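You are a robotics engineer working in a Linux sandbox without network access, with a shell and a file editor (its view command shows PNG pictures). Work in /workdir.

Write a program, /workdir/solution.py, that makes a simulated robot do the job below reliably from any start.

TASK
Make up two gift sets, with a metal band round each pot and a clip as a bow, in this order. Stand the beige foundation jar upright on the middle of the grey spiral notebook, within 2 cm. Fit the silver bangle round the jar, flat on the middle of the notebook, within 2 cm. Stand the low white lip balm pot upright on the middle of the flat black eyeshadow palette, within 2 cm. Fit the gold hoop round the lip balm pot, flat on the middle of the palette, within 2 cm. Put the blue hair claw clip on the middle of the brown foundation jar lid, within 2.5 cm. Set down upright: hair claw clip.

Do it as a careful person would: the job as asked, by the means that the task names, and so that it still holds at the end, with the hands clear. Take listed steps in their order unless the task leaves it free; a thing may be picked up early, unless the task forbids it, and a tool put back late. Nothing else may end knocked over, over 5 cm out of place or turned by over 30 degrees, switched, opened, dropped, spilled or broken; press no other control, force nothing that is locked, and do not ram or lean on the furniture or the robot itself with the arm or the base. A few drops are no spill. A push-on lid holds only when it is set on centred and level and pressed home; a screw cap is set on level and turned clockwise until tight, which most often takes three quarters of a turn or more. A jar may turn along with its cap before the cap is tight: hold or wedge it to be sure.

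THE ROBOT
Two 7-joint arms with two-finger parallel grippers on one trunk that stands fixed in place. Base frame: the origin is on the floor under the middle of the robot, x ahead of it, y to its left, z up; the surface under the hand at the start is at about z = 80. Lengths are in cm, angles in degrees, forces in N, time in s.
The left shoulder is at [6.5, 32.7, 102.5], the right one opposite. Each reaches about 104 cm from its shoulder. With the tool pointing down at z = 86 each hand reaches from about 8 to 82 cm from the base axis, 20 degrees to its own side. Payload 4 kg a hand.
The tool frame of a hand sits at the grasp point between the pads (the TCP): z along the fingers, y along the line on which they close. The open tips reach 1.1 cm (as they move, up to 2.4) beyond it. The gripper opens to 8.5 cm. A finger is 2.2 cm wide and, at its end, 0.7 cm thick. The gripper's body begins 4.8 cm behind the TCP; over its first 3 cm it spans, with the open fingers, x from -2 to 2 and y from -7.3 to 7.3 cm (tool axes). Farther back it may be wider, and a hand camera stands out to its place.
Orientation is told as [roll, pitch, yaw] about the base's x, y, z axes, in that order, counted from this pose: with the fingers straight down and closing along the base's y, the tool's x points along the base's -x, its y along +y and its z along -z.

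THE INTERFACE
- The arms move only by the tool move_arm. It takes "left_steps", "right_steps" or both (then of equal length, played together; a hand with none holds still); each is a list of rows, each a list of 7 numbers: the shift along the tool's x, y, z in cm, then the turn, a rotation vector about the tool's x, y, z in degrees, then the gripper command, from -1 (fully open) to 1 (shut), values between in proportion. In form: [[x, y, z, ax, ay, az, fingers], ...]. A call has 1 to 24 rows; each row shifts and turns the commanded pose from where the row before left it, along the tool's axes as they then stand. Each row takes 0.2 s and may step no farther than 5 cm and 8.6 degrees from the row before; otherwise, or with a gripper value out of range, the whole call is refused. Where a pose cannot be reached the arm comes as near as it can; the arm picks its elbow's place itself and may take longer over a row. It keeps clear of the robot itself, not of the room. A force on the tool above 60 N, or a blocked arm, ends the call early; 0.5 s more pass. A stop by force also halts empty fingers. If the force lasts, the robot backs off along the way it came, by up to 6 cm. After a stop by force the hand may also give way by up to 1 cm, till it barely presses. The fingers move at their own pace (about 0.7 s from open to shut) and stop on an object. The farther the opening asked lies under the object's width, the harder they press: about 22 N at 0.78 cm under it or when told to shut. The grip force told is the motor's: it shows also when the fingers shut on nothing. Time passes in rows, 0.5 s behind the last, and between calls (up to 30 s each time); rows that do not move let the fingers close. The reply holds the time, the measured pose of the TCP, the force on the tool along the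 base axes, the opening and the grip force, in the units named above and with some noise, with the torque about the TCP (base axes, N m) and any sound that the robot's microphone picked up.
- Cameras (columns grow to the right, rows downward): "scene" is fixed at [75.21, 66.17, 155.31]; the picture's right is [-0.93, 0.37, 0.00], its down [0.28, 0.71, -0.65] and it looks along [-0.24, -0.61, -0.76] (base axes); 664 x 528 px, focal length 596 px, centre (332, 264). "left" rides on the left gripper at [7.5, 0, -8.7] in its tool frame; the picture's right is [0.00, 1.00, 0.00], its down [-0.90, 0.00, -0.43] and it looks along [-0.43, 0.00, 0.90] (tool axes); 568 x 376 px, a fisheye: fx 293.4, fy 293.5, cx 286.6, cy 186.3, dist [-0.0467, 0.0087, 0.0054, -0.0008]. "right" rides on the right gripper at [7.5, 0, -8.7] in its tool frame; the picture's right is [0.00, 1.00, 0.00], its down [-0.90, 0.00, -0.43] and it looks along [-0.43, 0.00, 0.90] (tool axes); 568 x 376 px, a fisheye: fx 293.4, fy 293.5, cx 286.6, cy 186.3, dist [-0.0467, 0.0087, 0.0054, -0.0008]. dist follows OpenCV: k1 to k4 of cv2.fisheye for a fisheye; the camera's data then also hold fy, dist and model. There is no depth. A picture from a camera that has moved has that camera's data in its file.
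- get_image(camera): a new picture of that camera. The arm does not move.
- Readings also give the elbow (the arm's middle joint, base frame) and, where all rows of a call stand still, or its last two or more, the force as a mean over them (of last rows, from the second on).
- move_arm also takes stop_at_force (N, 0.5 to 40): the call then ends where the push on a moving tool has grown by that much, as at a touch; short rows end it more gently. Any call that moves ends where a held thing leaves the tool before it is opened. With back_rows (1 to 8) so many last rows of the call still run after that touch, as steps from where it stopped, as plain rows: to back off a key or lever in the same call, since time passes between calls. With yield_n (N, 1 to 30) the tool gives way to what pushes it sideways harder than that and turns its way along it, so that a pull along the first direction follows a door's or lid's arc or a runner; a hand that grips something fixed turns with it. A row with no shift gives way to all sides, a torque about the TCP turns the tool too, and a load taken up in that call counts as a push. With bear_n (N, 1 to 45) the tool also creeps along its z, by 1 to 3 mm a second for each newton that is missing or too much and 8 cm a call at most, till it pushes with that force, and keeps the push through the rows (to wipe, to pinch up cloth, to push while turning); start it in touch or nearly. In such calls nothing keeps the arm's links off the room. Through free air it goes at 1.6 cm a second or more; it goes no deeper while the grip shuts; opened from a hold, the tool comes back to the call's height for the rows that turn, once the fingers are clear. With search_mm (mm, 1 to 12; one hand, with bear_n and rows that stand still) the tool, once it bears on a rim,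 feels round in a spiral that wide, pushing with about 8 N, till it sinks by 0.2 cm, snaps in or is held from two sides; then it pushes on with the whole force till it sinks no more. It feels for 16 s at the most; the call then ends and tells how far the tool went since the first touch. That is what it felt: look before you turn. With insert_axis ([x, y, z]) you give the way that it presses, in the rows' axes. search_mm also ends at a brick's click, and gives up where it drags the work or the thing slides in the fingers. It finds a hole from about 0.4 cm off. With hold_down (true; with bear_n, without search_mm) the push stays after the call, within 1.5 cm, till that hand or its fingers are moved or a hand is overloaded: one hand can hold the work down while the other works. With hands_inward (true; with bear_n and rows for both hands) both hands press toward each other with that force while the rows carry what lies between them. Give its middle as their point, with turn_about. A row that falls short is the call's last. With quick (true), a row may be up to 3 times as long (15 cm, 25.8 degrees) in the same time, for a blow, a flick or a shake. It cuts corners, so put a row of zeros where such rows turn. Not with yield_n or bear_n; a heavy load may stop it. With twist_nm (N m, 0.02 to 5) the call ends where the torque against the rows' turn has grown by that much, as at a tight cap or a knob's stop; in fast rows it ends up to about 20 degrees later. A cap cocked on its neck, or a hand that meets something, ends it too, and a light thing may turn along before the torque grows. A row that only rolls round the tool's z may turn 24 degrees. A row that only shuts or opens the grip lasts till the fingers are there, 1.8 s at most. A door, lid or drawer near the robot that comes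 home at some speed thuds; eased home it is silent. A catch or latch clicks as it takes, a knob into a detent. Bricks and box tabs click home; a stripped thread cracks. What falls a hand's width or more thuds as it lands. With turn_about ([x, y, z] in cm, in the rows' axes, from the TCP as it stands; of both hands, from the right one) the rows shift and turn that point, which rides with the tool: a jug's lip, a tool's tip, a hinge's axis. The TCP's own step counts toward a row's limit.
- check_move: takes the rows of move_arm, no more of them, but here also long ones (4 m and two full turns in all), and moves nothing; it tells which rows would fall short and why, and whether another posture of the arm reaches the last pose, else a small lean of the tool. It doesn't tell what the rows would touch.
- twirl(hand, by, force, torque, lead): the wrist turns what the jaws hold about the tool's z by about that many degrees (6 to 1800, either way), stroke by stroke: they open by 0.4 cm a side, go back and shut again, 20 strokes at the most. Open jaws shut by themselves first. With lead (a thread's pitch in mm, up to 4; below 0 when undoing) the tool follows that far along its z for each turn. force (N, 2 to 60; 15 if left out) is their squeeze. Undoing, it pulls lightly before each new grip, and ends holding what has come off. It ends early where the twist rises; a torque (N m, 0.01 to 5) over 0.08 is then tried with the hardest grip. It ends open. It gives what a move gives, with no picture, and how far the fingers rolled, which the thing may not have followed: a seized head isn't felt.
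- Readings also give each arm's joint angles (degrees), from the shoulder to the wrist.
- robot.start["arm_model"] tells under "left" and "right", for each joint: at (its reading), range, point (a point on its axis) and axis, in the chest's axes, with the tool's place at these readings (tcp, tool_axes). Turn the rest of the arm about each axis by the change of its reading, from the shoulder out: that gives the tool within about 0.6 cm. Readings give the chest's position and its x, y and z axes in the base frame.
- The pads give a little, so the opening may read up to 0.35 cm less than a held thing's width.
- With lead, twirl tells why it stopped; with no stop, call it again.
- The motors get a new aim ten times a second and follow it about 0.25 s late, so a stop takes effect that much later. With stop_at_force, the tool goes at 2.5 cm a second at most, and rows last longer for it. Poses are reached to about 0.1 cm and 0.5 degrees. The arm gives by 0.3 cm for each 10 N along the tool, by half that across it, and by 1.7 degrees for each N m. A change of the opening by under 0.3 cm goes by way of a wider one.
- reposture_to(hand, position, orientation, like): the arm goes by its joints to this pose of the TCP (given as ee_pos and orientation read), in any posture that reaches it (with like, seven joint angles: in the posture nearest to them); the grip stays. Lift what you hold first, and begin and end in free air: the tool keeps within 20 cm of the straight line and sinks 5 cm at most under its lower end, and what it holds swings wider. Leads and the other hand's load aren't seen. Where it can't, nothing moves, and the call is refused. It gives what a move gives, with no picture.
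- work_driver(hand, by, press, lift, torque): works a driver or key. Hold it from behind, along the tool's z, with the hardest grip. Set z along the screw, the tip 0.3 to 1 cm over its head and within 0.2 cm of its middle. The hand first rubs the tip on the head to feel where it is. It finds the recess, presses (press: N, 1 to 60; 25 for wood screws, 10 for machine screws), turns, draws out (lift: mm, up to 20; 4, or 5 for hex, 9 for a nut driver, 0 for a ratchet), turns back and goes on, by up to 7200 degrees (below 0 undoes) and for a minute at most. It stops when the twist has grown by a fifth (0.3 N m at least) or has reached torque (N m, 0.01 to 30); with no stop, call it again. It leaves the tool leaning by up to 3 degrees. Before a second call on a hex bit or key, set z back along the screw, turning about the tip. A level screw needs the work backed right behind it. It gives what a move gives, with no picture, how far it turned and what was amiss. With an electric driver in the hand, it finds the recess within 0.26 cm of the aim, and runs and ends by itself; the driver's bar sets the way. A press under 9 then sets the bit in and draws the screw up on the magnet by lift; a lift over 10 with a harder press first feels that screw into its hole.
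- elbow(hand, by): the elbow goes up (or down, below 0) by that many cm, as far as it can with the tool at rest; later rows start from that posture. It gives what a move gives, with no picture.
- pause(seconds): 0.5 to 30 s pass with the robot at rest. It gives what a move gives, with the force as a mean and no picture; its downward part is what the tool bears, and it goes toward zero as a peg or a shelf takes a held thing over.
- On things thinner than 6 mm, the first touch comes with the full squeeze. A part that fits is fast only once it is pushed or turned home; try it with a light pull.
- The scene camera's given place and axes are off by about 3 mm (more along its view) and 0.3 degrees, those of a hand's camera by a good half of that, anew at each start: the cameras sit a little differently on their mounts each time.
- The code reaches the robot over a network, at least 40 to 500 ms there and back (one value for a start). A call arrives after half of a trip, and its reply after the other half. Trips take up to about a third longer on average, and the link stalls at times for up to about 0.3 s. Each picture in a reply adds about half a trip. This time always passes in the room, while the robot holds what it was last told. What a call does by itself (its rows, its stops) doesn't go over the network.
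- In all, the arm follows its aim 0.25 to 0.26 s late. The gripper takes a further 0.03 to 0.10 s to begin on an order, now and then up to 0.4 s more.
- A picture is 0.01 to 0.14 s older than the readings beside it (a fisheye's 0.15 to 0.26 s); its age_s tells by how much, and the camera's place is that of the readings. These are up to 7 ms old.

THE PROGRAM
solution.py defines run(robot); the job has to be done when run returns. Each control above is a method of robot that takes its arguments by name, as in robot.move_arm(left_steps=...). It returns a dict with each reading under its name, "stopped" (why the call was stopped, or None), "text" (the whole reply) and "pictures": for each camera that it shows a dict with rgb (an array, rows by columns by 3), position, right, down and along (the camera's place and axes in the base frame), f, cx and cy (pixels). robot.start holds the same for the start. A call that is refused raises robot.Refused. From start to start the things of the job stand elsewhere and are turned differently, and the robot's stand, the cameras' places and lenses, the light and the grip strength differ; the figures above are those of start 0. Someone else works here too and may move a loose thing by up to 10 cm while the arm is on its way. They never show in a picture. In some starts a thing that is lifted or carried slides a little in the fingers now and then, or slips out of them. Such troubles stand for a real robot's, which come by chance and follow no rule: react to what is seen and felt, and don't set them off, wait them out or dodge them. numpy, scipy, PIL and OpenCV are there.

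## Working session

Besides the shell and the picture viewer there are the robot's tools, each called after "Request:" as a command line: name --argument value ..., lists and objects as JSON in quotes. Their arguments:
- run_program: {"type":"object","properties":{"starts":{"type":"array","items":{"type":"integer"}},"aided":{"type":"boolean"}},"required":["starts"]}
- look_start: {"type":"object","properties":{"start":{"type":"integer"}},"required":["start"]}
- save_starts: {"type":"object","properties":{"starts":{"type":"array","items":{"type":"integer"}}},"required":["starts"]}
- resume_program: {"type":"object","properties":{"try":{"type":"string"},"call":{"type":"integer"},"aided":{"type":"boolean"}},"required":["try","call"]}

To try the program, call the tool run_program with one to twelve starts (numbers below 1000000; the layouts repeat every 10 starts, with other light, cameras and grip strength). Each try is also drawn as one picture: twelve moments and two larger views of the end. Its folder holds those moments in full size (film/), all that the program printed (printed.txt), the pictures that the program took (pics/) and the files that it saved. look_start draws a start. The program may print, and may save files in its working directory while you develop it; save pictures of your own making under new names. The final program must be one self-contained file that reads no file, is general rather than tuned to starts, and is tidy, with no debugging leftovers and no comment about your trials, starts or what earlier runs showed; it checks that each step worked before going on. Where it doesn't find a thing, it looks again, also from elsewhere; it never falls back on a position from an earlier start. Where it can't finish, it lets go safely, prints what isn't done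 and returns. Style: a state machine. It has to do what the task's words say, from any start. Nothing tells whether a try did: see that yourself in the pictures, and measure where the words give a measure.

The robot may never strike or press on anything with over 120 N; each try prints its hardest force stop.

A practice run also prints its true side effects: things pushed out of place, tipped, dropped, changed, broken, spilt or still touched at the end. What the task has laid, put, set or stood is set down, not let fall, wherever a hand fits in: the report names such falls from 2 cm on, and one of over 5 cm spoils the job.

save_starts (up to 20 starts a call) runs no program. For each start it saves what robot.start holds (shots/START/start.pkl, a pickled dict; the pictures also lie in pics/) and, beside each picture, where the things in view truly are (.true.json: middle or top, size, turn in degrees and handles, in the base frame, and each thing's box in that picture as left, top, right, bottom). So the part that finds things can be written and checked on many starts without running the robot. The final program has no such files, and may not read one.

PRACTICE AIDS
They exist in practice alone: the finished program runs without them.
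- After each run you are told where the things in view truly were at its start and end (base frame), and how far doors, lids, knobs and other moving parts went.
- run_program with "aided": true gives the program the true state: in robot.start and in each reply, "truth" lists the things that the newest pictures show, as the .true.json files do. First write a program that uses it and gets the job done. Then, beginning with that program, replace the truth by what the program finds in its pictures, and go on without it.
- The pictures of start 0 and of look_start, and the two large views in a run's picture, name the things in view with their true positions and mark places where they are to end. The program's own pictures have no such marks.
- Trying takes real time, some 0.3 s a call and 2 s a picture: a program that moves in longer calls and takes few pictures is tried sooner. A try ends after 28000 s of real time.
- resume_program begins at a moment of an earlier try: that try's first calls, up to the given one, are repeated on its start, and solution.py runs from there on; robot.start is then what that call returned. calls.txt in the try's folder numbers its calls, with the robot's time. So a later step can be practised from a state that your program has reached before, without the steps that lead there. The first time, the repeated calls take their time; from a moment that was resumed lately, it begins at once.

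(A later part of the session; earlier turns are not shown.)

View /workdir/v/ends029.png

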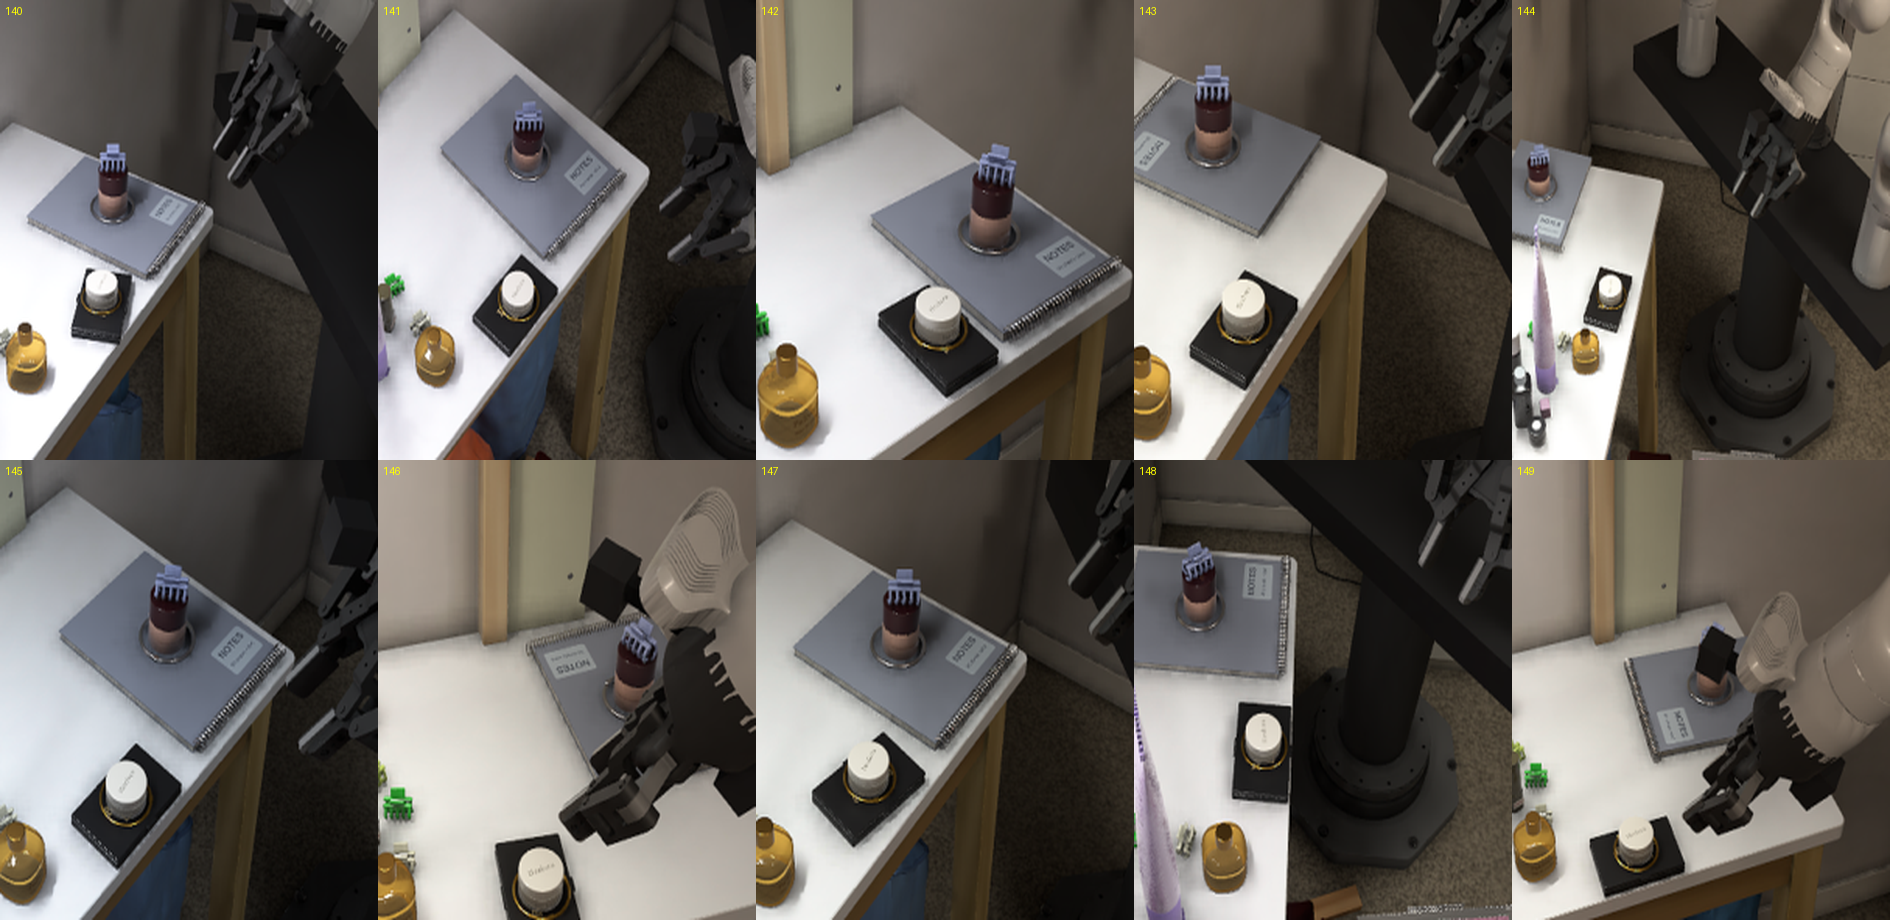

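View /workdir/runs/029_start146/film.png

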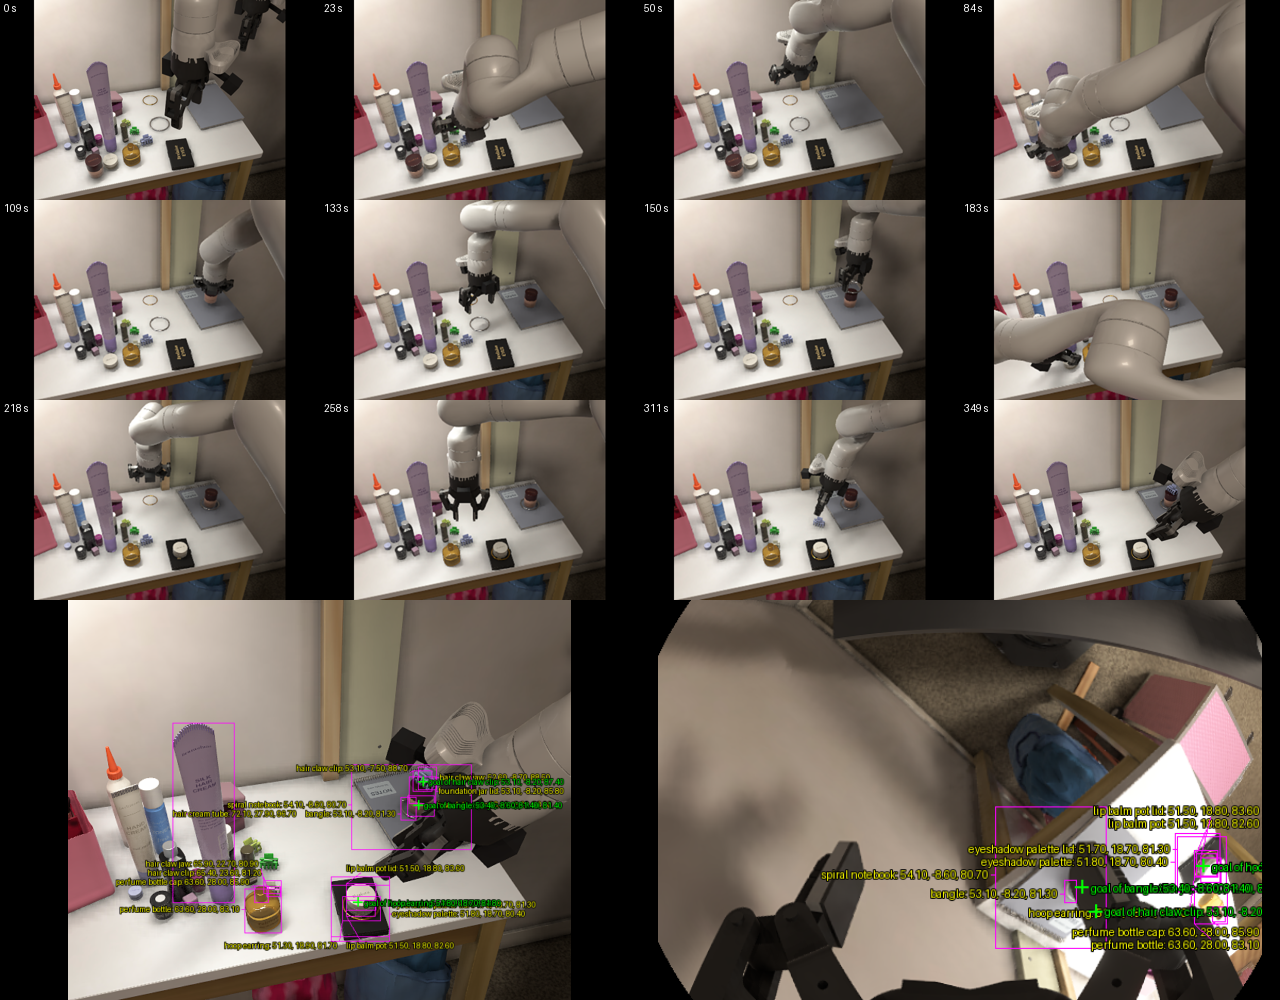

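View /workdir/runs/029_start142/film.png

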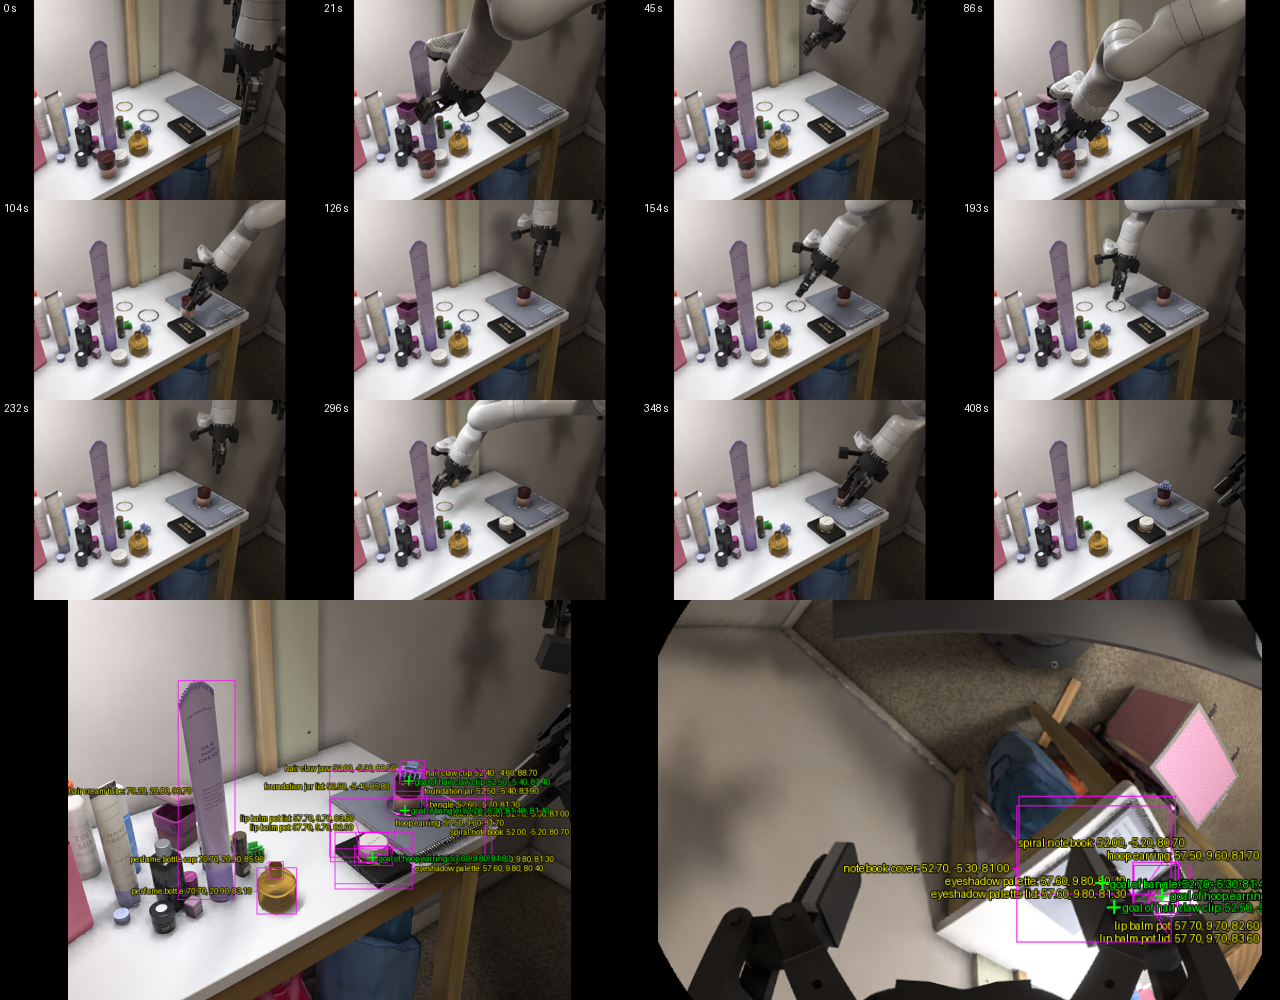

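```bash
cd /workdir; md5sum solution.py runs/029_start149/solution.py dev/sol.py
```

```text
024dd13fbe68899890b06bd62c5997fb  solution.py
024dd13fbe68899890b06bd62c5997fb  runs/029_start149/solution.py
024dd13fbe68899890b06bd62c5997fb  dev/sol.py
```

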